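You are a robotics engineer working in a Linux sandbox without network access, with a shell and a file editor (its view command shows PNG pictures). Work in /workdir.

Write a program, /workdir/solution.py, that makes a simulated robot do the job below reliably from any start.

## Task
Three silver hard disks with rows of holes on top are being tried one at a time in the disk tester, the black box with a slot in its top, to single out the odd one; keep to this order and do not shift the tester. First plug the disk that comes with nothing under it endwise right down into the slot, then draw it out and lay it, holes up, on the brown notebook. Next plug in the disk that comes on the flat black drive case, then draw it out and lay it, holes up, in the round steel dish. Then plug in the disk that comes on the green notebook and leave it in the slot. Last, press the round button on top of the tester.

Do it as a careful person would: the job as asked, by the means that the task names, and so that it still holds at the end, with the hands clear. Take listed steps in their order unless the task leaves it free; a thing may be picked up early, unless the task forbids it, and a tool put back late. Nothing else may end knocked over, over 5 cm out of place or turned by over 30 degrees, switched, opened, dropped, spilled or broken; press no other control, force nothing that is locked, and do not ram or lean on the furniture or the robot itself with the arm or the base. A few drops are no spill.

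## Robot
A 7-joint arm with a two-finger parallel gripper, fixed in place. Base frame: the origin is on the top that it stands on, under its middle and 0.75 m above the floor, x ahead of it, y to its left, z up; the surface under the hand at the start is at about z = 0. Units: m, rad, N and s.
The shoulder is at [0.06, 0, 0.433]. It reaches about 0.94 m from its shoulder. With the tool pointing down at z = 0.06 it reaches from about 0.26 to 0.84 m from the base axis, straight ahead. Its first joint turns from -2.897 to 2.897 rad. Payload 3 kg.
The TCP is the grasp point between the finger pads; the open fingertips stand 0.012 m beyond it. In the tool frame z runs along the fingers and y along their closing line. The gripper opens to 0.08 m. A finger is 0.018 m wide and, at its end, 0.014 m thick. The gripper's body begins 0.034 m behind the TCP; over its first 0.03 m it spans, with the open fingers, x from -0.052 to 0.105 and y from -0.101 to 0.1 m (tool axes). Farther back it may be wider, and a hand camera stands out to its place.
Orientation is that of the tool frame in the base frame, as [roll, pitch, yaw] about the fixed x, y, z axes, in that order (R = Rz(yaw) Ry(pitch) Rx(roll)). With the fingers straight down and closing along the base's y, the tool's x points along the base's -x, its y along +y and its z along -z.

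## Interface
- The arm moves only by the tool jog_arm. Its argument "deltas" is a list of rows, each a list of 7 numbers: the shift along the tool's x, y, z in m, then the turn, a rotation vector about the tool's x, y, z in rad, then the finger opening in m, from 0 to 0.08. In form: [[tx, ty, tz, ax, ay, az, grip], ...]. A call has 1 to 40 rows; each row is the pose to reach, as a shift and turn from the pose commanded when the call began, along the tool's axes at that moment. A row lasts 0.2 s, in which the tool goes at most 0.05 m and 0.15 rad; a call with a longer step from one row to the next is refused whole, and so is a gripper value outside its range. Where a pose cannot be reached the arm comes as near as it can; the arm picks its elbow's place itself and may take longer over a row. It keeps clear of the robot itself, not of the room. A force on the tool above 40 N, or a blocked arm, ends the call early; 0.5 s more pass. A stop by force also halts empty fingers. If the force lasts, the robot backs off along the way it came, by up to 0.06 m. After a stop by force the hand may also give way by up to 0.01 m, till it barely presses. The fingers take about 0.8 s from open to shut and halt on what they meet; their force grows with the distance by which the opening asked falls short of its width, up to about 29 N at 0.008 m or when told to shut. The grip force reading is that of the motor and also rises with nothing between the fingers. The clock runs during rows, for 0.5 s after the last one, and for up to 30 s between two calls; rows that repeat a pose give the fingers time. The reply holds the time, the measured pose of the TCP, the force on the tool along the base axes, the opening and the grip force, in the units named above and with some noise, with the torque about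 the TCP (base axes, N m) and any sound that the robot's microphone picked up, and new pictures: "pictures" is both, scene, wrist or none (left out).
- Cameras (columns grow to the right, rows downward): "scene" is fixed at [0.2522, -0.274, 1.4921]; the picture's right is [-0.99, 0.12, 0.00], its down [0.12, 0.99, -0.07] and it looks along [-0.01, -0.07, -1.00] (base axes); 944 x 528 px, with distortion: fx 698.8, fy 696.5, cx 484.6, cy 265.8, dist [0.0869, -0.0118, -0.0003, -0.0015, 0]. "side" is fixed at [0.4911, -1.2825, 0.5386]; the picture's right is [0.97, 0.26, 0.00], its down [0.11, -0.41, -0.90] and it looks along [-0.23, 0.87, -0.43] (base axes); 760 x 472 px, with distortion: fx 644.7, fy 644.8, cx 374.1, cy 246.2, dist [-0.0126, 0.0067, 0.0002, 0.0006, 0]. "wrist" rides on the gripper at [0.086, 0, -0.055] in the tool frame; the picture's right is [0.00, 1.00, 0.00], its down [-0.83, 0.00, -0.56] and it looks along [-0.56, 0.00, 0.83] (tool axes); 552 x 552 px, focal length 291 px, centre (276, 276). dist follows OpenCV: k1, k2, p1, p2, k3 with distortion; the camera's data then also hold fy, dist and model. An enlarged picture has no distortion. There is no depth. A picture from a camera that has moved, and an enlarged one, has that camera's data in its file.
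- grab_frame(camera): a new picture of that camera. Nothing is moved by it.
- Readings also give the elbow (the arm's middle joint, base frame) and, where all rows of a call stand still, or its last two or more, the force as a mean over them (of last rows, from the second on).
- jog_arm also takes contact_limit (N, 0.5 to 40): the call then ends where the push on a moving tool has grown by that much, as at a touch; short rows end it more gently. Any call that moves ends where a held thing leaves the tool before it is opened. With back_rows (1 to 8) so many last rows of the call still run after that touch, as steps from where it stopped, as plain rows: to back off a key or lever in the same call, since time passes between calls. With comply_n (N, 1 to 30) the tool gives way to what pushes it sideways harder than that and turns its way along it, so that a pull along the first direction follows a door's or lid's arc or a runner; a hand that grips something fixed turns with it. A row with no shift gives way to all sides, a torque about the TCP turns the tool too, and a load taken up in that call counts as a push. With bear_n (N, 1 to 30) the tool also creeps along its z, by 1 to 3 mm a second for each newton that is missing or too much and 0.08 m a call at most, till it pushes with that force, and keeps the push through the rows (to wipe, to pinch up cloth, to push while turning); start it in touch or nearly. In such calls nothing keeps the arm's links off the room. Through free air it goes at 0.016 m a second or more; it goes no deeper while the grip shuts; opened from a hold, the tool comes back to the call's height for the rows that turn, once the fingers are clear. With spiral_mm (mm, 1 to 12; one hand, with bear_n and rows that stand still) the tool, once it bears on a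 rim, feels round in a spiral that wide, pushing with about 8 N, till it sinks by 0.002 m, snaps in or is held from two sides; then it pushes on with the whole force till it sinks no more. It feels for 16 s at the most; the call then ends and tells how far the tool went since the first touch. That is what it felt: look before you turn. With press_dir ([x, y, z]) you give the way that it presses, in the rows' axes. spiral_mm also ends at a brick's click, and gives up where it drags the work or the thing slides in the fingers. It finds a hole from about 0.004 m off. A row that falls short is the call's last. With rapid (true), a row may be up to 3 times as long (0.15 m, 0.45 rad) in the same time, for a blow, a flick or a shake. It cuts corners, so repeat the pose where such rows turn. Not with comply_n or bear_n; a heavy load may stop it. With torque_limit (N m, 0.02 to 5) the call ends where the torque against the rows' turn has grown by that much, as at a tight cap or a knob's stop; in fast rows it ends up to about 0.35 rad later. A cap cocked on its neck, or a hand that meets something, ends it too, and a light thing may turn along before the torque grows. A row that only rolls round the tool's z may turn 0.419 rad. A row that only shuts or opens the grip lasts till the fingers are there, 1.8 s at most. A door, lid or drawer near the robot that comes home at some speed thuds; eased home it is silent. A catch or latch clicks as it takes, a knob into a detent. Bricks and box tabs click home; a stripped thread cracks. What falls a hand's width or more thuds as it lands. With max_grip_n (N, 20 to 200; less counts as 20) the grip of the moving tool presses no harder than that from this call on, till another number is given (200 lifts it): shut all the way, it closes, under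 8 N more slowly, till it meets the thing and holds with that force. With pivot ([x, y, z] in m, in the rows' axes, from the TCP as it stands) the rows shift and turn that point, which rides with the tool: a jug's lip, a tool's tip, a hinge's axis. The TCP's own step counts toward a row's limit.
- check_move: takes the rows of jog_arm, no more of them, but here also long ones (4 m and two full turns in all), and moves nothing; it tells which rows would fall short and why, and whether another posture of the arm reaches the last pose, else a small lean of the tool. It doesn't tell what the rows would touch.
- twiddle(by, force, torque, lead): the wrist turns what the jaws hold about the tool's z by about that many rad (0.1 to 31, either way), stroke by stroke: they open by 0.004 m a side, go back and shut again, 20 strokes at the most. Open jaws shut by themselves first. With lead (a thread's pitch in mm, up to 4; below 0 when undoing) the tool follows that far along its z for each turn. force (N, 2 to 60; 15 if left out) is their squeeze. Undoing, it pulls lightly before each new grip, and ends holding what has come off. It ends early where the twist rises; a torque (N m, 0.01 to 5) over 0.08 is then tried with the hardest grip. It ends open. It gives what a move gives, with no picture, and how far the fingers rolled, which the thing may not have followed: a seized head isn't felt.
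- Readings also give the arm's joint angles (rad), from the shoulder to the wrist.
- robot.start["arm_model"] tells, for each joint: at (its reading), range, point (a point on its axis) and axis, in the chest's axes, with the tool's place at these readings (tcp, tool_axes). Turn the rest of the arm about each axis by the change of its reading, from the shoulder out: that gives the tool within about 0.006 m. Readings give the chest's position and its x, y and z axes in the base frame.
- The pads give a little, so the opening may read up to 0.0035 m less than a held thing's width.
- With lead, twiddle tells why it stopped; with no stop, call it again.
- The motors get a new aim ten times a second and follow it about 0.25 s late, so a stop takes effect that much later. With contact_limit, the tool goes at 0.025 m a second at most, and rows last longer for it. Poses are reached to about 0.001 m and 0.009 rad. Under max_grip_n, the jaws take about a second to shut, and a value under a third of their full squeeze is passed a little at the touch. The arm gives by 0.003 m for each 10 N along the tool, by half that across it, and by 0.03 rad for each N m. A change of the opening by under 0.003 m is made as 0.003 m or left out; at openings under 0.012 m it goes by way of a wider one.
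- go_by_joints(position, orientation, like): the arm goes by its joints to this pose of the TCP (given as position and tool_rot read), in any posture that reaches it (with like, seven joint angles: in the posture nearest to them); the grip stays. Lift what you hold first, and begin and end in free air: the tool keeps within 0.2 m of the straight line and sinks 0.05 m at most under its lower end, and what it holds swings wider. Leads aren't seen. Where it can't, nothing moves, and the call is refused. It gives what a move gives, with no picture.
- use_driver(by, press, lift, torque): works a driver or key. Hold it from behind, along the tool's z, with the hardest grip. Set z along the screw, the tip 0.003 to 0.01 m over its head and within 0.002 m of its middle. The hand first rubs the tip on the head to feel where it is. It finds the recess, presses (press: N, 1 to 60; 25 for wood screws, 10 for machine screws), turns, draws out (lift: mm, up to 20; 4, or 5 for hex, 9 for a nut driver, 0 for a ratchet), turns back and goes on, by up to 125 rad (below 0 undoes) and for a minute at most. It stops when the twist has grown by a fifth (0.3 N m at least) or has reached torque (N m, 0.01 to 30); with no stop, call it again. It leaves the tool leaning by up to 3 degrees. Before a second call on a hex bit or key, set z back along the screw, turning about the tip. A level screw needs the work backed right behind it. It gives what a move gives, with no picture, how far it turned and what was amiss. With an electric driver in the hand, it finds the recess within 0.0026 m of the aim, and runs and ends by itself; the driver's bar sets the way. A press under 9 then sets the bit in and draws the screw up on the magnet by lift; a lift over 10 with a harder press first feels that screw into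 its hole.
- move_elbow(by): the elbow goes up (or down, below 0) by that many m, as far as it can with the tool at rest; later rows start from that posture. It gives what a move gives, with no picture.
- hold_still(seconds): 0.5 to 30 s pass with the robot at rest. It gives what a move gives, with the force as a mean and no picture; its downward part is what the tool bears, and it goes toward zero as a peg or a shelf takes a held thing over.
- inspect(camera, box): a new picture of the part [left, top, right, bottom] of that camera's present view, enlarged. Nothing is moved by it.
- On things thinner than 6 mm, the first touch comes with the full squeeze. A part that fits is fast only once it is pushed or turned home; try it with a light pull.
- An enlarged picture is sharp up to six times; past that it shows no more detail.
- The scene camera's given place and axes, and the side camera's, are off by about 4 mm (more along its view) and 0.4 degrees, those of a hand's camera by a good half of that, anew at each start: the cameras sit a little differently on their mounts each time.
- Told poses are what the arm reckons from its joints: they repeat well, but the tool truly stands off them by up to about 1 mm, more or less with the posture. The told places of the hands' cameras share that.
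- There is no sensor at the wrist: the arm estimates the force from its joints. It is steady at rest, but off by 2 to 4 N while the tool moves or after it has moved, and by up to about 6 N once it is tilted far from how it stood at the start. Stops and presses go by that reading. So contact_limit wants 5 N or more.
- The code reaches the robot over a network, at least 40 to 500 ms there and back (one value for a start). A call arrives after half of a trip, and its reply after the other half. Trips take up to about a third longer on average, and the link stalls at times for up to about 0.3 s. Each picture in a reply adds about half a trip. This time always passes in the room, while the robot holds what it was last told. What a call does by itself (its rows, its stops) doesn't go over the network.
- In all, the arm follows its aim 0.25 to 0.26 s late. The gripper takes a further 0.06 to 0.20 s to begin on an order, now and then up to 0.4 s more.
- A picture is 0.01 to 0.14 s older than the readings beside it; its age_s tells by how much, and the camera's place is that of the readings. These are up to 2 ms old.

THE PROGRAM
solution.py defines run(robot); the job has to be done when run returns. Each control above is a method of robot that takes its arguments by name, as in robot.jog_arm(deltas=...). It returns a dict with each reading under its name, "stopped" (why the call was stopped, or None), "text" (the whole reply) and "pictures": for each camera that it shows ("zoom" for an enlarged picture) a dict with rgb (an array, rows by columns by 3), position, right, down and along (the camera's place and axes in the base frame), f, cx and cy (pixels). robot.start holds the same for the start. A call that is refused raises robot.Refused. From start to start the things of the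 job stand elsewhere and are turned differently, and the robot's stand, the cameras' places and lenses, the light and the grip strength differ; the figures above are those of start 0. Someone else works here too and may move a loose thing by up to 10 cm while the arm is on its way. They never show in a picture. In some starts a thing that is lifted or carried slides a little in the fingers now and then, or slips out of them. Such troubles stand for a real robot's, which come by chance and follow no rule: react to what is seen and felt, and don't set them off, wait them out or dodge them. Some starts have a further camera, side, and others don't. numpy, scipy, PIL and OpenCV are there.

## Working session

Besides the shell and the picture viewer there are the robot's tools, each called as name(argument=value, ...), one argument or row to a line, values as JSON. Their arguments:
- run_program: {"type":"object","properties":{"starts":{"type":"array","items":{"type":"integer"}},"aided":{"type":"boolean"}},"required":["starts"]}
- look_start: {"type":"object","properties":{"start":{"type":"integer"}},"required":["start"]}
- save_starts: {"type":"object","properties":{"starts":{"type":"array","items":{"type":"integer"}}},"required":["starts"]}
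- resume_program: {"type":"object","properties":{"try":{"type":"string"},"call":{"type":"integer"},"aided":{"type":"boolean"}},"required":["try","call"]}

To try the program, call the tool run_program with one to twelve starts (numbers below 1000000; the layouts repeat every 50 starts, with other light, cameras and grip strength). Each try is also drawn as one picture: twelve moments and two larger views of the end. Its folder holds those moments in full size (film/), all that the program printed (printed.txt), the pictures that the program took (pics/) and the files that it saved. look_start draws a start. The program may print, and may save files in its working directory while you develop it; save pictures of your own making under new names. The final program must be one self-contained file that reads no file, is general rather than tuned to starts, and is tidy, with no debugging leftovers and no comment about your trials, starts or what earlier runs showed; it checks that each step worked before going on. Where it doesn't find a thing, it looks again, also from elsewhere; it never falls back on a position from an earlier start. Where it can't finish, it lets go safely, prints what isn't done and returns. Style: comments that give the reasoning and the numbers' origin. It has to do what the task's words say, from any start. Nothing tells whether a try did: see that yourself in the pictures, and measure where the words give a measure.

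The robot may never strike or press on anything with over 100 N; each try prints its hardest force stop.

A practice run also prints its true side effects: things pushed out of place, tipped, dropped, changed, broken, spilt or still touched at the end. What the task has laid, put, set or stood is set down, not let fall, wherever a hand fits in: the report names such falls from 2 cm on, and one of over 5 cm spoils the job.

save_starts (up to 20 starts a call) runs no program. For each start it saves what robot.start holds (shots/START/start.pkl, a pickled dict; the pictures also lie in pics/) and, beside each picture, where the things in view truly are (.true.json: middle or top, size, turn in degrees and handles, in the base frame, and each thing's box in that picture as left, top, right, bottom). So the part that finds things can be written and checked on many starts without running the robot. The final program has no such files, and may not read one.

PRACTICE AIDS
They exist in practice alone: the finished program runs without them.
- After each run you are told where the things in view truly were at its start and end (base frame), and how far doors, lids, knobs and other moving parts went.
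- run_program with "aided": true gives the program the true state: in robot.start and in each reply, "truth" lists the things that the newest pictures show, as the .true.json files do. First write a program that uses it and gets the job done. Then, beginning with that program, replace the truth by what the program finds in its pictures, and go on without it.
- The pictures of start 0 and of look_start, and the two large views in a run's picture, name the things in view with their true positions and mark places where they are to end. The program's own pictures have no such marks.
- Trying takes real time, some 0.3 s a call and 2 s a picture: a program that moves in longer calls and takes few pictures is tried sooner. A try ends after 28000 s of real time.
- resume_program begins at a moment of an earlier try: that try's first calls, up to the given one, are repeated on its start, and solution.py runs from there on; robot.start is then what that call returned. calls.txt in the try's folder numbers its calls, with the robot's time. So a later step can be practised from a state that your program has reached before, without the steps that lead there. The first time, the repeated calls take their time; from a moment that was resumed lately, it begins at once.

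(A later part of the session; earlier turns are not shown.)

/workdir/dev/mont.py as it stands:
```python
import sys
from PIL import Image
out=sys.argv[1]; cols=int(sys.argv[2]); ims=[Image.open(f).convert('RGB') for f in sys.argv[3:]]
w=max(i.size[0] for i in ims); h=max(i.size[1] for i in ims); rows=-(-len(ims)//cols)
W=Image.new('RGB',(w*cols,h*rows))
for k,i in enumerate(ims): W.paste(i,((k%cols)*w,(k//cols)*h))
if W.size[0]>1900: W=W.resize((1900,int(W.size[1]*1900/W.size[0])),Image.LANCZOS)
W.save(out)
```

View /tmp/a.png

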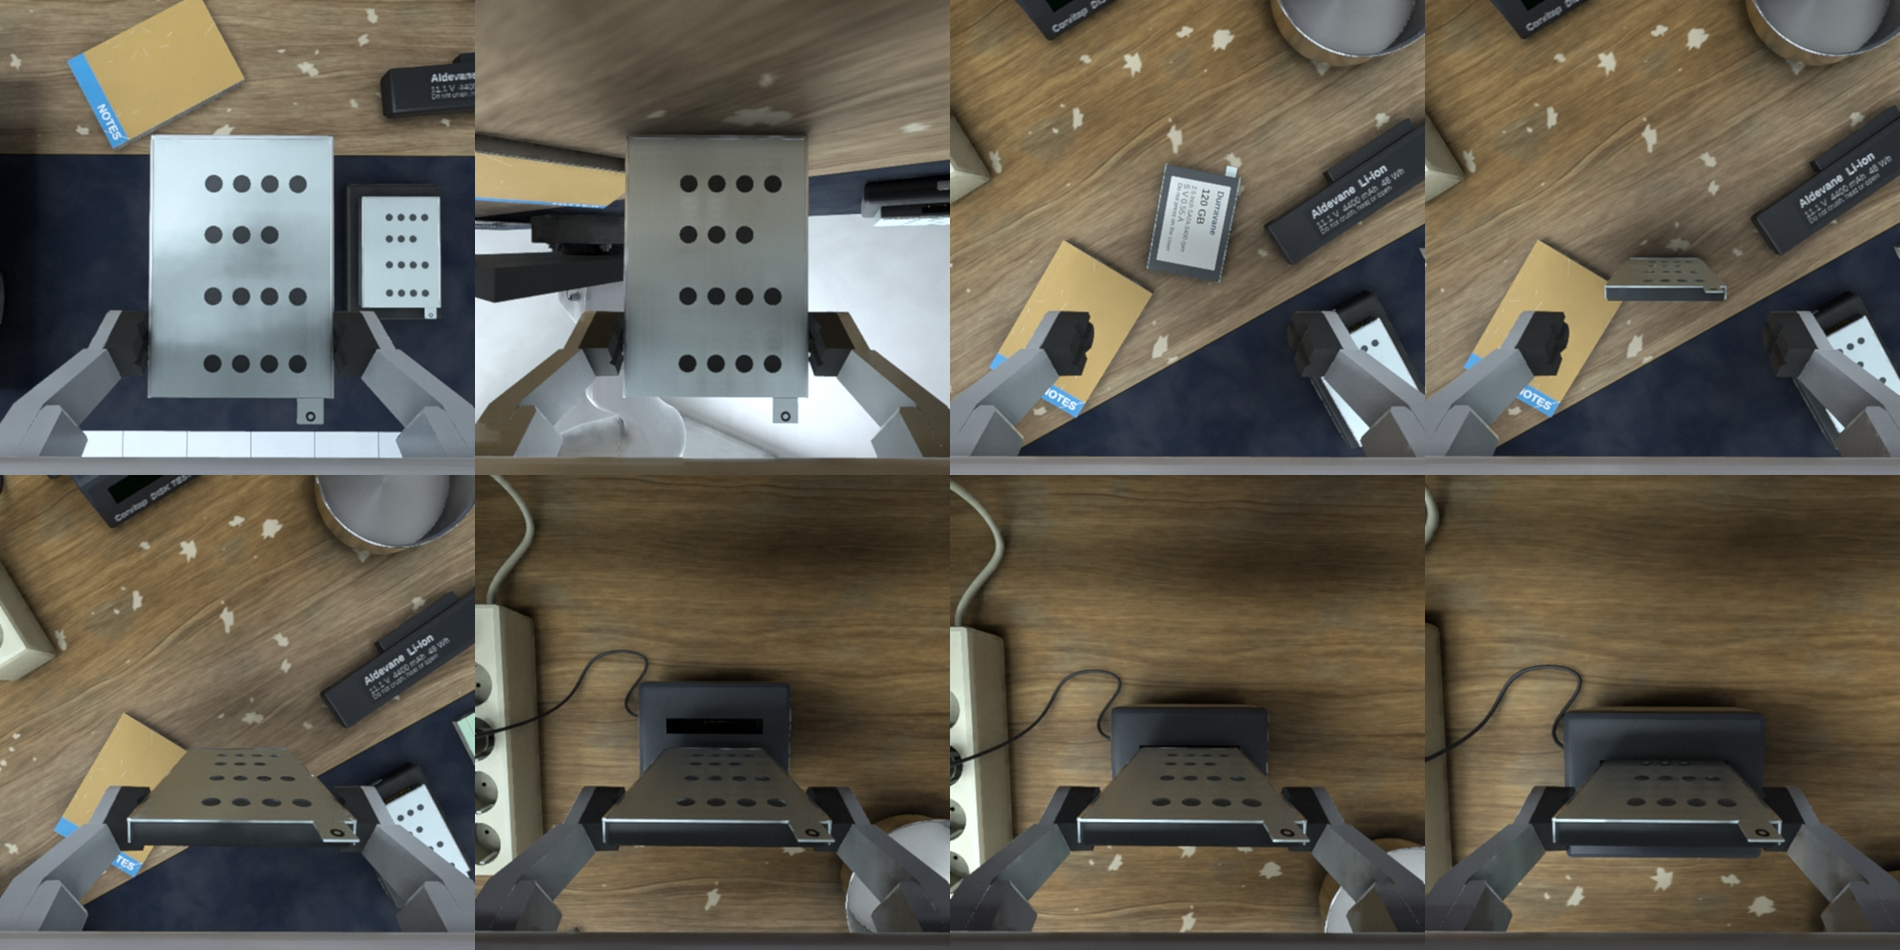

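```bash
cd /workdir; ls; ls dev runs; cat dev/lib0.py dev/kin.py
```

```text
dev
pics
runs
shots
solution.py
start0
tools_list.py
tools_list2.py
dev:
exp1.py
exp2.py
exp3.py
exp4.py
exp5.py
exp6.py
exp7.py
expc.py
kin.py
lib0.py
meas1.py
mont.py
plan0.py
t_kin.py
t_plan.py
util.py

runs:
003_start6
004_start6
005_start6
006_start6
007_start6
008_start6
009_start6
010_start6
import numpy as np, pickle, cv2
from scipy.spatial.transform import Rotation as Rot
np.set_printoptions(precision=4, suppress=True, linewidth=160)
X,Y,Z=np.eye(3)
def unit(v): v=np.asarray(v,float); return v/np.linalg.norm(v)
def rot(ax,a): return Rot.from_rotvec(unit(ax)*a).as_matrix()
def frame(x,z):
    z=unit(z); x=unit(np.asarray(x)-z*np.dot(x,z)); return np.column_stack([x,np.cross(z,x),z])
class Arm:
    def __init__(s,robot):
        s.r=robot; s.take(robot.start); s.grip=0.08 if s.last['opening']>0.076 else 0.0
        s.p,s.R=s.pm.copy(),s.Rm.copy(); s.log=[]
    def take(s,rep):
        s.last=rep; s.pm=np.array(rep['position']); s.Rm=Rot.from_euler('xyz',rep['tool_rot']).as_matrix(); return rep
    def move(s,p,R=None,grip=None,step=0.04,turn=0.12,hold=0,**kw):
        p=np.asarray(p,float); R=s.R if R is None else R
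        if grip is not None: s.grip=grip
        while True:
            d=s.R.T@(p-s.p); w=Rot.from_matrix(s.R.T@R).as_rotvec()
            n=max(1,int(np.ceil(max(np.linalg.norm(d)/step,np.linalg.norm(w)/turn))))
            m=min(n,40-hold)
            rows=[list(d*k/n)+list(w*k/n)+[s.grip] for k in range(1,m+1)]
            rows+= [rows[-1]]*hold
            rep=s.take(s.r.jog_arm(deltas=[[float(v) for v in r] for r in rows],**kw))
            s.p=s.p+s.R@d*m/n; s.R=s.R@Rot.from_rotvec(w*m/n).as_matrix()
            if rep['stopped'] or np.linalg.norm(s.p-s.pm)>0.01:
                print('STOP'); s.p,s.R=s.pm.copy(),s.Rm.copy(); return rep
            if m==n: return rep
    def joints(s,p,R,like=None):
        kw={} if like is None else {'like':[float(v) for v in like]}
        rep=s.take(s.r.go_by_joints(position=[float(v) for v in p],orientation=[float(v) for v in Rot.from_matrix(R).as_euler('xyz')],**kw))
        s.p,s.R=np.array(p,float),R
        if rep['stopped']: print('STOP'); s.p,s.R=s.pm.copy(),s.Rm.copy()
        return rep
    def snap(s,name,cam='wrist',box=None):
        rep=s.r.grab_frame(camera=cam) if box is None else s.r.inspect(camera=cam,box=[int(v) for v in box])
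        pic=list(rep['pictures'].values())[0]
        cv2.imwrite(name+'.png',pic['rgb'][...,::-1])
        pickle.dump({'pic':pic,'p':s.pm,'R':s.Rm,'truth':rep.get('truth'),'q':s.last['joint angles'],'opening':s.last['opening']},open(name+'.pkl','wb'))
        return pic
def project(pic,P):
    d=np.atleast_2d(P)-pic['position']; c=d@np.array([pic['right'],pic['down'],pic['along']]).T
    return np.column_stack([pic['cx']+pic['f']*c[:,0]/c[:,2],pic['cy']+pic.get('fy',pic['f'])*c[:,1]/c[:,2]])
def box_at(pic,P,r):
    u=project(pic,P)[0]; d=np.linalg.norm(P-pic['position']); k=pic['f']*r/d; h,w=pic['rgb'].shape[:2]
    return [max(0,u[0]-k),max(0,u[1]-k),min(w,u[0]+k),min(h,u[1]+k)]
def pose(R,p):
    T=np.eye(4); T[:3,:3]=R; T[:3,3]=p; return T
def shift(v): return pose(np.eye(3),v)
def inv(T): return pose(T[:3,:3].T,-T[:3,:3].T@T[:3,3])
def apply(T,P): return np.asarray(P)@T[:3,:3].T+T[:3,3]
class Kin:
    def __init__(s,start):
        m=start['arm_model']; C=np.array(start['chest axes']).T; c=np.array(start['chest position'])
        s.at=np.array(m['at']); s.lo,s.hi=np.array(m['range']).T
        s.pts=np.array(m['point'])@C.T+c; s.ax=np.array([unit(C@a) for a in m['axis']])
        s.tcp=C@m['tcp']+c; s.R0=Rot.from_matrix(C@np.array(m['tool_axes']).T).as_matrix()
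        s.K=np.array([np.cross(np.eye(3),a) for a in s.ax])
    def fk(s,Q):
        Q=np.atleast_2d(Q); n=len(Q); R=np.tile(np.eye(3),(n,1,1)); t=np.zeros((n,3)); P=np.empty((n,7,3)); A=np.empty((n,7,3))
        for j in range(7):
            P[:,j]=R@s.pts[j]+t; A[:,j]=R@s.ax[j]
            d=(Q[:,j]-s.at[j])[:,None,None]
            R=R@(np.eye(3)+np.sin(d)*s.K[j]+(1-np.cos(d))*(s.K[j]@s.K[j])); t=P[:,j]-R@s.pts[j]
        return R@s.tcp+t,R@s.R0,P,A
    def ik(s,T,Q,its=40):
        Q=np.array(np.atleast_2d(Q),float)
        for _ in range(its):
            p,R,P,A=s.fk(Q)
            e=np.hstack([T[:3,3]-p,0.3*Rot.from_matrix(T[:3,:3]@R.transpose(0,2,1)).as_rotvec()])
            err=np.linalg.norm(e,axis=1)
            if err.max()<1e-4: break
            J=np.concatenate([np.cross(A,p[:,None]-P),0.3*A],2)
            dq=(J@np.linalg.solve(J.transpose(0,2,1)@J+(1e-4+0.02*err)[:,None,None]*np.eye(6),e[...,None]))[...,0]
            Q=np.clip(Q+dq/np.maximum(1,np.abs(dq).max(1,keepdims=True)/0.4),s.lo+0.03,s.hi-0.03)
        return Q,err<5e-4
```

```bash
cd /workdir; cat dev/plan0.py dev/expc.py dev/util.py; ls dev/exp*; cat solution.py | tail -60
```

```text
def box_points(lo,hi,step=0.025):
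    g=[np.linspace(a,b,max(2,int(np.ceil((b-a)/step))+1)) for a,b in zip(lo,hi)]
    P=np.array(np.meshgrid(*g)).reshape(3,-1).T
    return P[((P==lo)|(P==hi)).sum(1)>=2]
HAND=np.vstack([box_points([-0.02,-0.102,-0.1],[0.02,0.102,-0.034]),box_points([-0.052,-0.018,-0.082],[-0.03,0.018,-0.042]),
   box_points([0.075,-0.015,-0.082],[0.105,0.015,-0.046])])
TIPS=np.vstack([box_points([-0.009,0.04,-0.034],[0.009,0.056,0.012]),box_points([-0.009,-0.056,-0.034],[0.009,-0.04,0.012])])
def box_gap(P,T,lo,hi):
    L=(P-T[:3,3])@T[:3,:3]; d=np.maximum(np.array(lo)-L,L-np.array(hi))
    return np.linalg.norm(np.maximum(d,0),axis=-1)+np.minimum(d.max(-1),0)
def spheres(k,Q):
    p,R,P,A=k.fk(Q); S,E,W=P[:,0],P[:,3],P[:,4]; z=R[:,:,2]; y=R[:,:,1]
    items=[((S+E)/2,.075),(E+.045*A[:,3],.07),(E-.045*A[:,3],.07),(W-.3*A[:,4],.065),(W-.23*A[:,4],.062),(W-.16*A[:,4]+.045*A[:,5],.05),
      (W-.085*A[:,4]+.08*A[:,5],.042),(W+.07*A[:,5],.064),(W,.058),(p-.125*z,.05),(p-.165*z,.047),(p-.205*z,.05),(p-.25*z,.052),(p-.125*z+.062*y,.032)]
    return np.stack([c for c,r in items],1),np.array([r for c,r in items]),p,R
def room(B):
    I=np.eye(4)
    return [(B,[-1.5,0.018,0.29],[0.33,0.5,0.345]),(B,[-1.5,0.1,0.3],[0.33,0.5,0.62]),(B,[-0.6,0.0,0],[-0.255,0.3,0.29]),(B,[0.295,0.065,0],[0.33,0.4,0.3]),(B,[0.35,-0.16,0],[0.9,0.4,0.4]),
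      (B,[-0.23,-0.135,0],[-0.17,0.11,0.05]),(B,[-0.22,-0.035,0],[-0.12,0.01,0.095]),(B,[-0.06,-0.055,0],[0.06,0.035,0.055]),(I,[-0.25,-0.135,0],[0.16,0.215,0.1]),(I,[-0.1,-0.085,0],[0.135,0.085,0.5])]
def clearance(k,Q,obs,extra=None):
    C,r,p,R=spheres(k,Q); pts=HAND if extra is None else np.vstack([HAND,extra])
    H=p[:,None]+pts@R.transpose(0,2,1)
    C=np.concatenate([C[:,1:],H],1); r=np.concatenate([r[1:],np.zeros(len(pts))])
    g=(C[...,2]-r).min(1)
    for T,lo,hi in obs: g=np.minimum(g,(box_gap(C,T,lo,hi)-r).min(1))
    return g
def seeds(k,T,n=160):
    rng=np.random.default_rng(0); Q=rng.uniform(k.lo,k.hi,(n,7)); Q[:,2]=rng.uniform(-1.2,1.2,n); Q[:,1]=rng.uniform(0,1.3,n); Q[:,3]=rng.uniform(1,2.7,n)
    Q[:,0]=np.arctan2(T[1,3],T[0,3]-0.06)-Q[:,2]; return Q
def plan(k,Ts,obs,q0,verbose=True):
    Q,ok=k.ik(Ts[0],np.vstack([q0,seeds(k,Ts[0])])); ok&=(np.abs(Q[:,2])<1.5)&(Q[:,1]>-0.8); Q=Q[ok]; path=[Q]
    for T in Ts[1:]:
        Q2,ok=k.ik(T,path[-1]); path=[P[ok] for P in path]+[Q2[ok]]
    path=np.array(path)
    if path.shape[1]==0: print('no IK'); return None
    g=clearance(k,path.reshape(-1,7),obs).reshape(len(Ts),-1).min(0)
    m=np.minimum(path-k.lo,k.hi-path).min((0,2))
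    cost=-np.minimum(g,0.03)*100-np.minimum(m,0.35)*8+0.25*np.linalg.norm(path[0]-q0,axis=1)+0.3*np.abs(path[0][:,2])-2*np.minimum(np.abs(path[:,:,5]).min(0),0.4)
    i=cost.argmin()
    if verbose: print('plan n',path.shape[1],'gap',round(g[i],3),'margin',round(m[i],2),path[0,i],path[-1,i])
    return path[:,i]
def graspA(th,yd,depth=0.006):
    """tool pose in the disk's frame; pad point 'depth' beyond the TCP is on the disk's mid plane"""
    t=np.radians(th); R=frame(np.cos(t)*Y+np.sin(t)*Z,-np.cos(t)*Z+np.sin(t)*Y)
    return pose(R,np.array([0,yd,-0.005])-depth*R[:,2])
def pickA(th,yd,gap=0.001):
    G=graspA(th,yd); t=np.radians(th); G[2,3]=0.012*np.cos(t)+0.009*np.sin(t)+gap-0.010; G[1,3]=yd; return G
def route(k,q0,q1,obs,extra=None,want=0.02):
    def gap(A,Bq,n=14):
        f=np.linspace(0,1,n)[None,:,None]; Q=A[:,None]+f*(Bq-A)[:,None]
        return clearance(k,Q.reshape(-1,7),obs,extra).reshape(len(Q),n).min(1)
    need=min(want,clearance(k,np.array([q0,q1]),obs,extra).min()-0.002)
    if gap(q0[None],q1[None],40)[0]>=need: return [q1]
    rng=np.random.default_rng(1)
    for sig in (0.25,0.4,0.6,0.8):
        V=np.clip((q0+q1)/2+rng.normal(0,sig,(150,7))-[0,sig,0,0,0,0,0],k.lo+.1,k.hi-.1); V=V[clearance(k,V,obs,extra)>want]
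        V=V[np.argsort(np.linalg.norm(V-q0,axis=1)+np.linalg.norm(V-q1,axis=1))]
        for v in V:
            if gap(np.array([q0,v]),np.array([v,q1]),30).min()>=need: return [v,q1]
    raise RuntimeError('no route')
def grasp(th,yd,gap=0.001):
    t=np.radians(th); h=0.012*np.cos(t)+0.009*np.sin(t)+gap-0.010
    return pose(frame(-(np.cos(t)*Y+np.sin(t)*Z),-np.cos(t)*Z+np.sin(t)*Y),[0,yd,h])
def short(rep): 
    return f"t={rep['t']} p={rep['position']} r={rep['tool_rot']} F={rep['force']} M={rep['ft_torque']} o={rep['opening']} g={rep['grasp_force']} stop={rep['stopped']} "+' | '.join(l for l in rep['text'].split('\n') if not l.startswith(('t:','position','tool_rot','force','ft_t','opening','grasp_f','joint','elbow','chest')))
def disks(a):
    rep=a.r.grab_frame(camera='scene')
    print('   truth',[(t['name'][:11],t.get('centre'),t.get('yaw'),t.get('tilt')) for t in rep['truth'] if t['name'] in('spare disk','disk tester','steel parts dish')])
def mk(robot):
    a=Arm(robot); k=Kin(robot.start)
    def go(T,seed,n=1):
        Q,ok=k.ik(T,seed); q0=np.array(a.last['joint angles']); print('like',Q[0],ok)
        for i in range(1,n+1):
            q=q0+(Q[0]-q0)*i/n; p,R,_,_=k.fk(q)
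            if i==n: p,R=[T[:3,3]],[T[:3,:3]]
            print(short(a.joints(p[0],R[0],q)),'dq',np.array(a.last['joint angles'])-q)
    def mv(T,**kw): 
        rep=a.move(T[:3,3],T[:3,:3],**kw); print(short(rep)); return rep
    return a,k,go,mv
def travel(a,k,Ts,obs,extra=None):
    q0=np.array(a.last['joint angles']); q=plan(k,Ts,obs,q0)[0]; way=route(k,q0,q,obs,extra); print('route',way)
    for w in way:
        n=int(np.ceil(np.abs(w-q0).max()/0.8))
        for i in range(1,n+1):
            qq=q0+(w-q0)*i/n; p,R,_,_=k.fk(qq)
            if i==n and w is way[-1]: p,R=[Ts[0][:3,3]],[Ts[0][:3,:3]]
            rep=a.joints(p[0],R[0],qq); assert not rep['stopped']
        q0=w
    print(short(rep))
import numpy as np, pickle, json, glob, cv2
X,Y,Z=np.eye(3)
def truth(s):
    seen={}
    for f in glob.glob(f'/workdir/shots/{s}/pics/*.true.json'):
        for t in json.load(open(f))['things']:
            seen[(t['name'],tuple(t.get('centre',t.get('top'))))]=t
    return [seen[k] for k in sorted(seen)]
def start(s): return pickle.load(open(f'/workdir/shots/{s}/start.pkl','rb'))
def bench(s):
    bay=[t for t in truth(s) if t['name']=='disk tester bay'][0]; a=np.radians(bay['yaw'])
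    return np.array(bay['top'][:2]+[0.]),np.array([np.cos(a),np.sin(a),0]),np.array([-np.sin(a),np.cos(a),0])
def project(pic,P):
    d=np.atleast_2d(P)-pic['position']; c=d@np.array([pic['right'],pic['down'],pic['along']]).T
    x,y=c[:,0]/c[:,2],c[:,1]/c[:,2]
    if 'dist' in pic:
        k1,k2,p1,p2,k3=pic['dist']; r=np.minimum(x*x+y*y,2); g=1+k1*r+k2*r*r+k3*r**3
        x,y=x*g+2*p1*x*y+p2*(r+2*x*x),y*g+p1*(r+2*y*y)+2*p2*x*y
    return np.column_stack([pic['cx']+pic['f']*x,pic['cy']+pic.get('fy',pic['f'])*y])
def rect(pic,o,ex,ey,xr,yr,res):
    xs=np.arange(xr[0],xr[1],res); ys=np.arange(yr[1],yr[0],-res)
    G=np.array(o)+xs[None,:,None]*ex+ys[:,None,None]*ey
    uv=project(pic,G.reshape(-1,3)).reshape(len(ys),len(xs),2).astype(np.float32)
    return cv2.remap(pic['rgb'],uv[...,0]-.5,uv[...,1]-.5,cv2.INTER_CUBIC)[...,::-1].copy(),xs,ys
def grid(im,xs,ys,st=0.01):
    res=xs[1]-xs[0]
    for k in range(-100,100):
        v=k*st
        if xs[0]<=v<=xs[-1]:
            c=int(round((v-xs[0])/res)); im[:,c]=(im[:,c]*0.7+np.array([0,70,0] if k else [0,0,100])).clip(0,255)
            if k%2==0: cv2.putText(im,str(int(round(v*1000))),(c-8,12),0,0.35,(0,255,255))
        if ys[-1]<=v<=ys[0]:
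            c=int(round((ys[0]-v)/res)); im[c]=(im[c]*0.7+np.array([0,70,0] if k else [0,0,100])).clip(0,255)
            if k%2==0: cv2.putText(im,str(int(round(v*1000))),(0,c+4),0,0.35,(0,255,255))
    return im
dev/exp1.py
dev/exp2.py
dev/exp3.py
dev/exp4.py
dev/exp5.py
dev/exp6.py
dev/exp7.py
dev/expc.py
def route(k,q0,q1,obs,extra=None,want=0.02):
    def gap(A,Bq,n=14):
        f=np.linspace(0,1,n)[None,:,None]; Q=A[:,None]+f*(Bq-A)[:,None]
        return clearance(k,Q.reshape(-1,7),obs,extra).reshape(len(Q),n).min(1)
    need=min(want,clearance(k,np.array([q0,q1]),obs,extra).min()-0.002)
    if gap(q0[None],q1[None],40)[0]>=need: return [q1]
    rng=np.random.default_rng(1)
    for sig in (0.25,0.4,0.6,0.8):
        V=np.clip((q0+q1)/2+rng.normal(0,sig,(150,7))-[0,sig,0,0,0,0,0],k.lo+.1,k.hi-.1); V=V[clearance(k,V,obs,extra)>want]
        V=V[np.argsort(np.linalg.norm(V-q0,axis=1)+np.linalg.norm(V-q1,axis=1))]
        for v in V:
            if gap(np.array([q0,v]),np.array([v,q1]),30).min()>=need: return [v,q1]
    raise RuntimeError('no route')
def grasp(th,yd,gap=0.001):
    t=np.radians(th); h=0.012*np.cos(t)+0.009*np.sin(t)+gap-0.010
    return pose(frame(-(np.cos(t)*Y+np.sin(t)*Z),-np.cos(t)*Z+np.sin(t)*Y),[0,yd,h])
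def short(rep): 
    return f"t={rep['t']} p={rep['position']} r={rep['tool_rot']} F={rep['force']} M={rep['ft_torque']} o={rep['opening']} g={rep['grasp_force']} stop={rep['stopped']} "+' | '.join(l for l in rep['text'].split('\n') if not l.startswith(('t:','position','tool_rot','force','ft_t','opening','grasp_f','joint','elbow','chest')))
def disks(a):
    rep=a.r.grab_frame(camera='scene')
    print('   truth',[(t['name'][:11],t.get('centre'),t.get('yaw'),t.get('tilt')) for t in rep['truth'] if t['name'] in('spare disk','disk tester','steel parts dish')])
def mk(robot):
    a=Arm(robot); k=Kin(robot.start)
    def go(T,seed,n=1):
        Q,ok=k.ik(T,seed); q0=np.array(a.last['joint angles']); print('like',Q[0],ok)
        for i in range(1,n+1):
            q=q0+(Q[0]-q0)*i/n; p,R,_,_=k.fk(q)
            if i==n: p,R=[T[:3,3]],[T[:3,:3]]
            print(short(a.joints(p[0],R[0],q)),'dq',np.array(a.last['joint angles'])-q)
    def mv(T,**kw): 
        rep=a.move(T[:3,3],T[:3,:3],**kw); print(short(rep)); return rep
    return a,k,go,mv
def travel(a,k,Ts,obs,extra=None):
    q0=np.array(a.last['joint angles']); q=plan(k,Ts,obs,q0)[0]; way=route(k,q0,q,obs,extra); print('route',way)
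    for w in way:
        n=int(np.ceil(np.abs(w-q0).max()/0.8))
        for i in range(1,n+1):
            qq=q0+(w-q0)*i/n; p,R,_,_=k.fk(qq)
            if i==n and w is way[-1]: p,R=[Ts[0][:3,3]],[Ts[0][:3,:3]]
            rep=a.joints(p[0],R[0],qq); assert not rep['stopped']
        q0=w
    print(short(rep))
def run(robot):
    a,k,go,mv=mk(robot)
    B=shift([0.45,0.53,0]); sd=robot.grab_frame(camera='side')['pictures']['side']; obs=room(B)+[(B,[-2,-2,-1],[2,2,0.035])]
    up=pose(np.column_stack([X,-Z,Y]),[0,0.005,0.051])
    S=B@shift([-0.05,-0.3,0])@pose(rot(Z,np.radians(-30)),[0,0,0])@up
    G2=graspA(120,-0.033)
    travel(a,k,[shift([0,0,0.07])@S@G2,S@G2],obs+[(S,[-.036,-.06,-.01],[.036,.051,0])],TIPS); a.snap('r0'); 
    mv(S@G2@shift([0,0,-0.03])); mv(S@G2,step=0.005,contact_limit=6); a.snap('r1'); mv(S@G2,grip=0,hold=2); disks(a); print(a.last['joint angles'])
    mv(shift([0,0,0.09])@S@G2,step=0.02); a.snap('r2'); disks(a);  a.snap('r_side','side',box_at(sd,a.pm,0.1))
    slot=B@shift([0,0,0.02])@up
    held=apply(inv(G2),box_points([-.036,-.06,-.01],[.036,.051,0]))
    travel(a,k,[shift([0,-0.08,0.06])@slot@G2,shift([0,0,0.05])@slot@G2,slot@G2],obs,held)
    mv(shift([0,-0.02,0.05])@slot@G2); a.snap('h2'); a.snap('h2z','wrist',[126,230,426,530])
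    mv(shift([0,0,0.042])@slot@G2); a.snap('h3'); a.snap('h3_side','side',box_at(sd,a.pm,0.1)); disks(a)
    for z in [0.033,0.025,0.015,0.008,0.004,0.002,0,-0.002,-0.004,-0.006]:
        rep=mv(shift([0,0,z])@slot@G2,step=0.003,contact_limit=12,hold=2)
        if rep['stopped']: break
    a.snap('in'); a.snap('in_side','side',box_at(sd,a.pm,0.1)); disks(a)
```

View /workdir/start0/pics/000_scene.png

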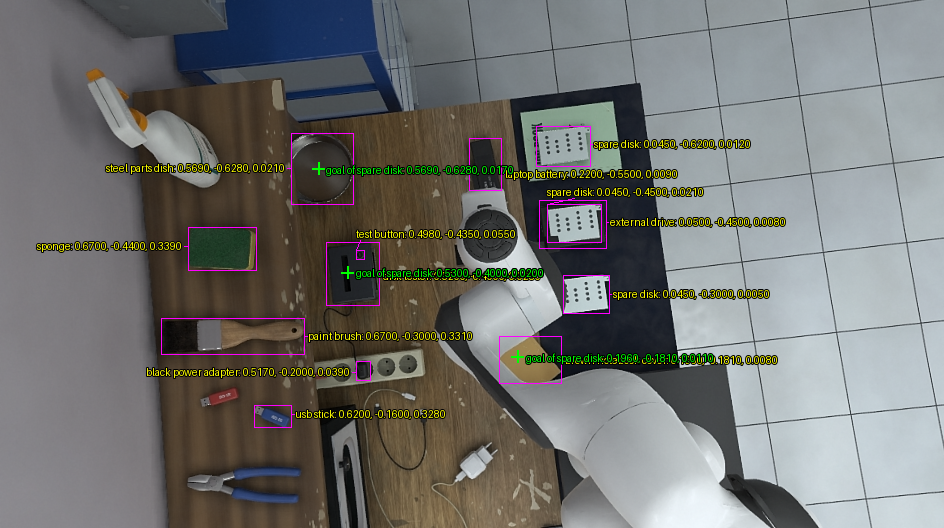

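View /workdir/start0/pics/000_side.png

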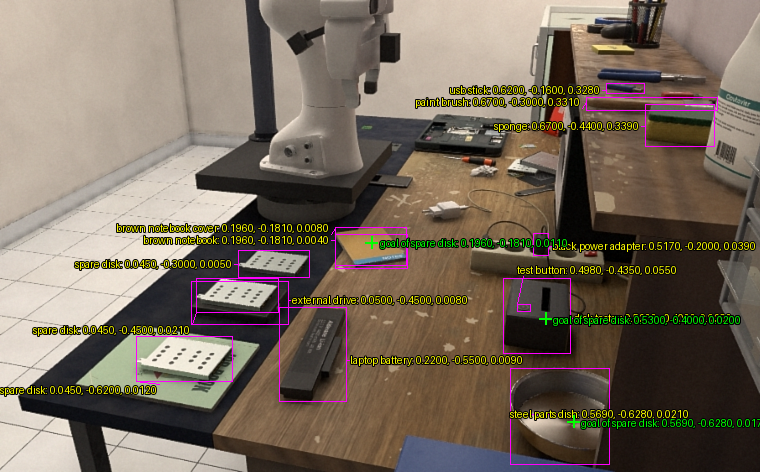

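```bash
cd /workdir; ls runs/010_start6 runs/010_start6/film runs/010_start6/pics; cat runs/010_start6/calls.txt | cut -c1-150; cat shots/0/pics/*scene*.true.json | head -c 5000
```

```text
runs/010_start6:
calls.txt
film
film.png
h2.pkl
h2.png
h2z.pkl
h2z.png
h3.pkl
h3.png
h3_side.pkl
h3_side.png
in.pkl
in.png
in_side.pkl
in_side.png
pics
printed.txt
r0.pkl
r0.png
r1.pkl
r1.png
r2.pkl
r2.png
r_side.pkl
r_side.png
solution.py

runs/010_start6/film:
00_28s.png
01_28s.png
02_34s.png
03_39s.png
04_44s.png
05_46s.png
06_46s.png
07_51s.png
08_56s.png
09_61s.png
10_65s.png
11_65s.png

runs/010_start6/pics:
033_scene.json
033_scene.png
034_side.json
034_side.png
042_wrist.json
042_wrist.png
046_wrist.json
046_wrist.png
048_scene.json
048_scene.png
050_wrist.json
050_wrist.png
051_scene.json
051_scene.png
052_zoom.json
052_zoom.png
055_wrist.json
055_wrist.png
056_zoom.json
056_zoom.png
058_wrist.json
058_wrist.png
059_zoom.json
059_zoom.png
060_scene.json
060_scene.png
073_wrist.json
073_wrist.png
074_zoom.json
074_zoom.png
075_scene.json
075_scene.png
1 1.8 s go_by_joints
2 3.5 s go_by_joints
3 4.7 s jog_arm
4 6.2 s jog_arm
5 6.3 s inspect
6 8.2 s jog_arm
7 10.3 s jog_arm
8 10.4 s grab_frame
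9 12.3 s go_by_joints
10 14.0 s go_by_joints
11 15.8 s go_by_joints
12 17.6 s go_by_joints
13 19.3 s go_by_joints
14 19.4 s grab_frame
15 19.5 s inspect
16 20.5 s jog_arm
17 22.4 s jog_arm
18 23.5 s hold_still
19 23.6 s grab_frame
20 23.7 s grab_frame
21 25.5 s jog_arm
22 25.6 s grab_frame
23 25.7 s grab_frame
24 25.9 s inspect
25 26.7 s jog_arm
26 27.7 s jog_arm
27 27.8 s grab_frame
28 27.9 s grab_frame
29 30.9 s go_by_joints
30 32.6 s go_by_joints
31 34.3 s go_by_joints
32 35.9 s go_by_joints
33 37.5 s go_by_joints
34 39.2 s go_by_joints
35 39.3 s grab_frame
36 40.4 s jog_arm
37 42.1 s jog_arm
38 42.2 s grab_frame
39 44.0 s jog_arm
40 44.1 s grab_frame
41 45.8 s jog_arm
42 45.8 s grab_frame
43 46.0 s grab_frame
44 46.1 s inspect
45 48.2 s go_by_joints
46 49.2 s jog_arm
47 49.3 s grab_frame
48 49.5 s inspect
49 50.4 s jog_arm
50 50.5 s grab_frame
51 50.6 s inspect
52 50.8 s grab_frame
53 52.6 s jog_arm
54 54.2 s jog_arm
55 56.0 s jog_arm
56 57.5 s jog_arm
57 58.9 s jog_arm
58 60.1 s jog_arm
59 61.3 s jog_arm
60 62.5 s jog_arm
61 63.6 s jog_arm
62 64.8 s jog_arm
63 64.9 s grab_frame
64 65.1 s inspect
65 65.2 s grab_frame
{"time_s": 0.0, "things": [{"name": "spare disk", "centre": [0.045, -0.3, 0.005], "size": [0.112, 0.072, 0.01], "yaw": 0.0, "tilt": 0, "foot_top_z": [0.0, 0.01], "box": [563, 275, 609, 313]}, {"name": "disk tester bay", "top": [0.53, -0.4, 0.02], "size": [0.075, 0.012], "yaw": -90.0}, {"name": "brown notebook", "centre": [0.196, -0.181, 0.004], "size": [0.1, 0.15, 0.007], "yaw": 32.0, "tilt": 0, "foot_top_z": [0.0, 0.007]}, {"name": "spare disk", "centre": [0.045, -0.45, 0.021], "size": [0.112, 0.072, 0.01], "yaw": 0.0, "tilt": 0, "foot_top_z": [0.016, 0.026], "box": [547, 204, 601, 242]}, {"name": "steel parts dish", "centre": [0.569, -0.628, 0.021], "size":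 [0.15, 0.146, 0.042], "yaw": 39.0, "tilt": 0, "foot_top_z": [0.0, 0.042], "box": [291, 133, 353, 204]}, {"name": "spare disk", "centre": [0.045, -0.62, 0.012], "size": [0.112, 0.072, 0.01], "yaw": 0.0, "tilt": 0, "foot_top_z": [0.007, 0.017], "box": [536, 126, 590, 166]}, {"name": "test button", "centre": [0.498, -0.435, 0.055], "handles": [[0.498, -0.435, 0.056]], "moves": "slides", "axis": [0.0, 0.0, -1.0], "now": -0.0, "shut_open": [0.0, 0.002], "box": [356, 250, 364, 259]}, {"name": "laptop battery", "centre": [0.22, -0.55, 0.009], "size": [0.209, 0.056, 0.018], "yaw": -85.0, "tilt": 0, "foot_top_z": [0.0, 0.019], "box": [469, 138, 501, 190]}, {"name": "brown notebook cover", "centre": [0.196, -0.181, 0.008], "handles": [[0.238, -0.154, 0.008]], "moves": "turns", "axis": [0.53, -0.85, 0.0], "pivot": [0.154, -0.208, 0.007], "now": -0.0, "shut_open": [0.0, 180.0], "box": [499, 336, 561, 383]}, {"name": "external drive", "centre": [0.05, -0.45, 0.008], "size": [0.092, 0.132, 0.016], "yaw": -90.0, "tilt": 0, "foot_top_z": [0.0, 0.016], "box": [539, 200, 606, 248]}, {"name": "disk tester", "centre": [0.52, -0.4, 0.028], "size": [0.12, 0.09, 0.055], "yaw": -90.0, "tilt": 0, "foot_top_z": [0.0, 0.055], "box": [326, 242, 379, 305]}, {"name": "sponge", "centre": [0.67, -0.44, 0.339], "corners": [[0.719, -0.418, 0.326], [0.631, -0.403, 0.326], [0.621, -0.462, 0.341], [0.709, -0.477, 0.326]], "top_z": 0.355, "box": [188, 227, 256, 270]}, {"name": "usb stick", "centre": [0.62, -0.16, 0.328], "size": [0.058, 0.018, 0.009], "yaw": -30.0, "tilt": 0, "foot_top_z": [0.323, 0.332], "box": [254, 405, 291, 427]}, {"name": "black power adapter", "centre": [0.517, -0.2, 0.039], "size": [0.036, 0.024, 0.066], "yaw": -90.0, "tilt": 0, "foot_top_z": [0.006, 0.072], "box": [356, 361, 370, 380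]}, {"name": "paint brush", "centre": [0.67, -0.3, 0.331], "size": [0.22, 0.051, 0.017], "yaw": -4.0, "tilt": 0, "foot_top_z": [0.323, 0.34], "handles": [[0.606, -0.296, 0.331]], "box": [161, 318, 304, 354]}]}
```

```bash
cd /workdir; ls runs/00[3-8]_start6/*.png | tr '\n' ' '; python3 dev/mont.py /tmp/m.png 3 runs/004_start6/c0.png runs/008_start6/held.png runs/010_start6/r0.png runs/010_start6/r2.png runs/010_start6/h2.png runs/010_start6/h2z.png
```

```text
runs/003_start6/d_all.png runs/003_start6/d_all2.png runs/003_start6/d_dish.png runs/003_start6/d_tester.png runs/003_start6/film.png runs/003_start6/hand0.png runs/003_start6/hand1.png runs/003_start6/hand2.png runs/003_start6/s_all2.png runs/003_start6/s_dish.png runs/003_start6/s_disk.png runs/003_start6/s_tester.png runs/003_start6/w_dish.png runs/003_start6/w_disk0.png runs/003_start6/w_disk1.png runs/003_start6/w_disk2.png runs/003_start6/w_disk3.png runs/003_start6/w_diskz0.png runs/003_start6/w_diskz1.png runs/003_start6/w_tester.png runs/003_start6/w_testerz.png runs/004_start6/at.png runs/004_start6/at_side.png runs/004_start6/c0.png runs/004_start6/c1.png runs/004_start6/c2.png runs/004_start6/c3.png runs/004_start6/film.png runs/004_start6/held.png runs/004_start6/held_side.png runs/004_start6/heldz.png runs/004_start6/pre.png runs/005_start6/film.png runs/005_start6/h0.png runs/005_start6/h1.png runs/005_start6/h1z.png runs/005_start6/h2.png runs/005_start6/h2_side.png runs/005_start6/h2z.png runs/005_start6/in.png runs/005_start6/in_side.png runs/005_start6/inz.png runs/006_start6/film.png runs/006_start6/in_side.png runs/006_start6/inz.png runs/007_start6/e0.png runs/007_start6/e0z.png runs/007_start6/e1.png runs/007_start6/e1z.png runs/007_start6/film.png runs/007_start6/s0.png runs/007_start6/s0z.png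 runs/007_start6/s1.png runs/007_start6/s1z.png runs/007_start6/s2.png runs/007_start6/s2z.png runs/007_start6/s3.png runs/007_start6/s3z.png runs/008_start6/at_side.png runs/008_start6/film.png runs/008_start6/h1.png runs/008_start6/h1_side.png runs/008_start6/h2.png runs/008_start6/h2z.png runs/008_start6/h3.png runs/008_start6/h3_side.png runs/008_start6/held.png runs/008_start6/in.png runs/008_start6/in_side.png runs/008_start6/r0.png runs/008_start6/r1.png runs/008_start6/r2.png runs/008_start6/r_side.png runs/008_start6/st.png runs/008_start6/st2.png runs/008_start6/st_side.png 
```

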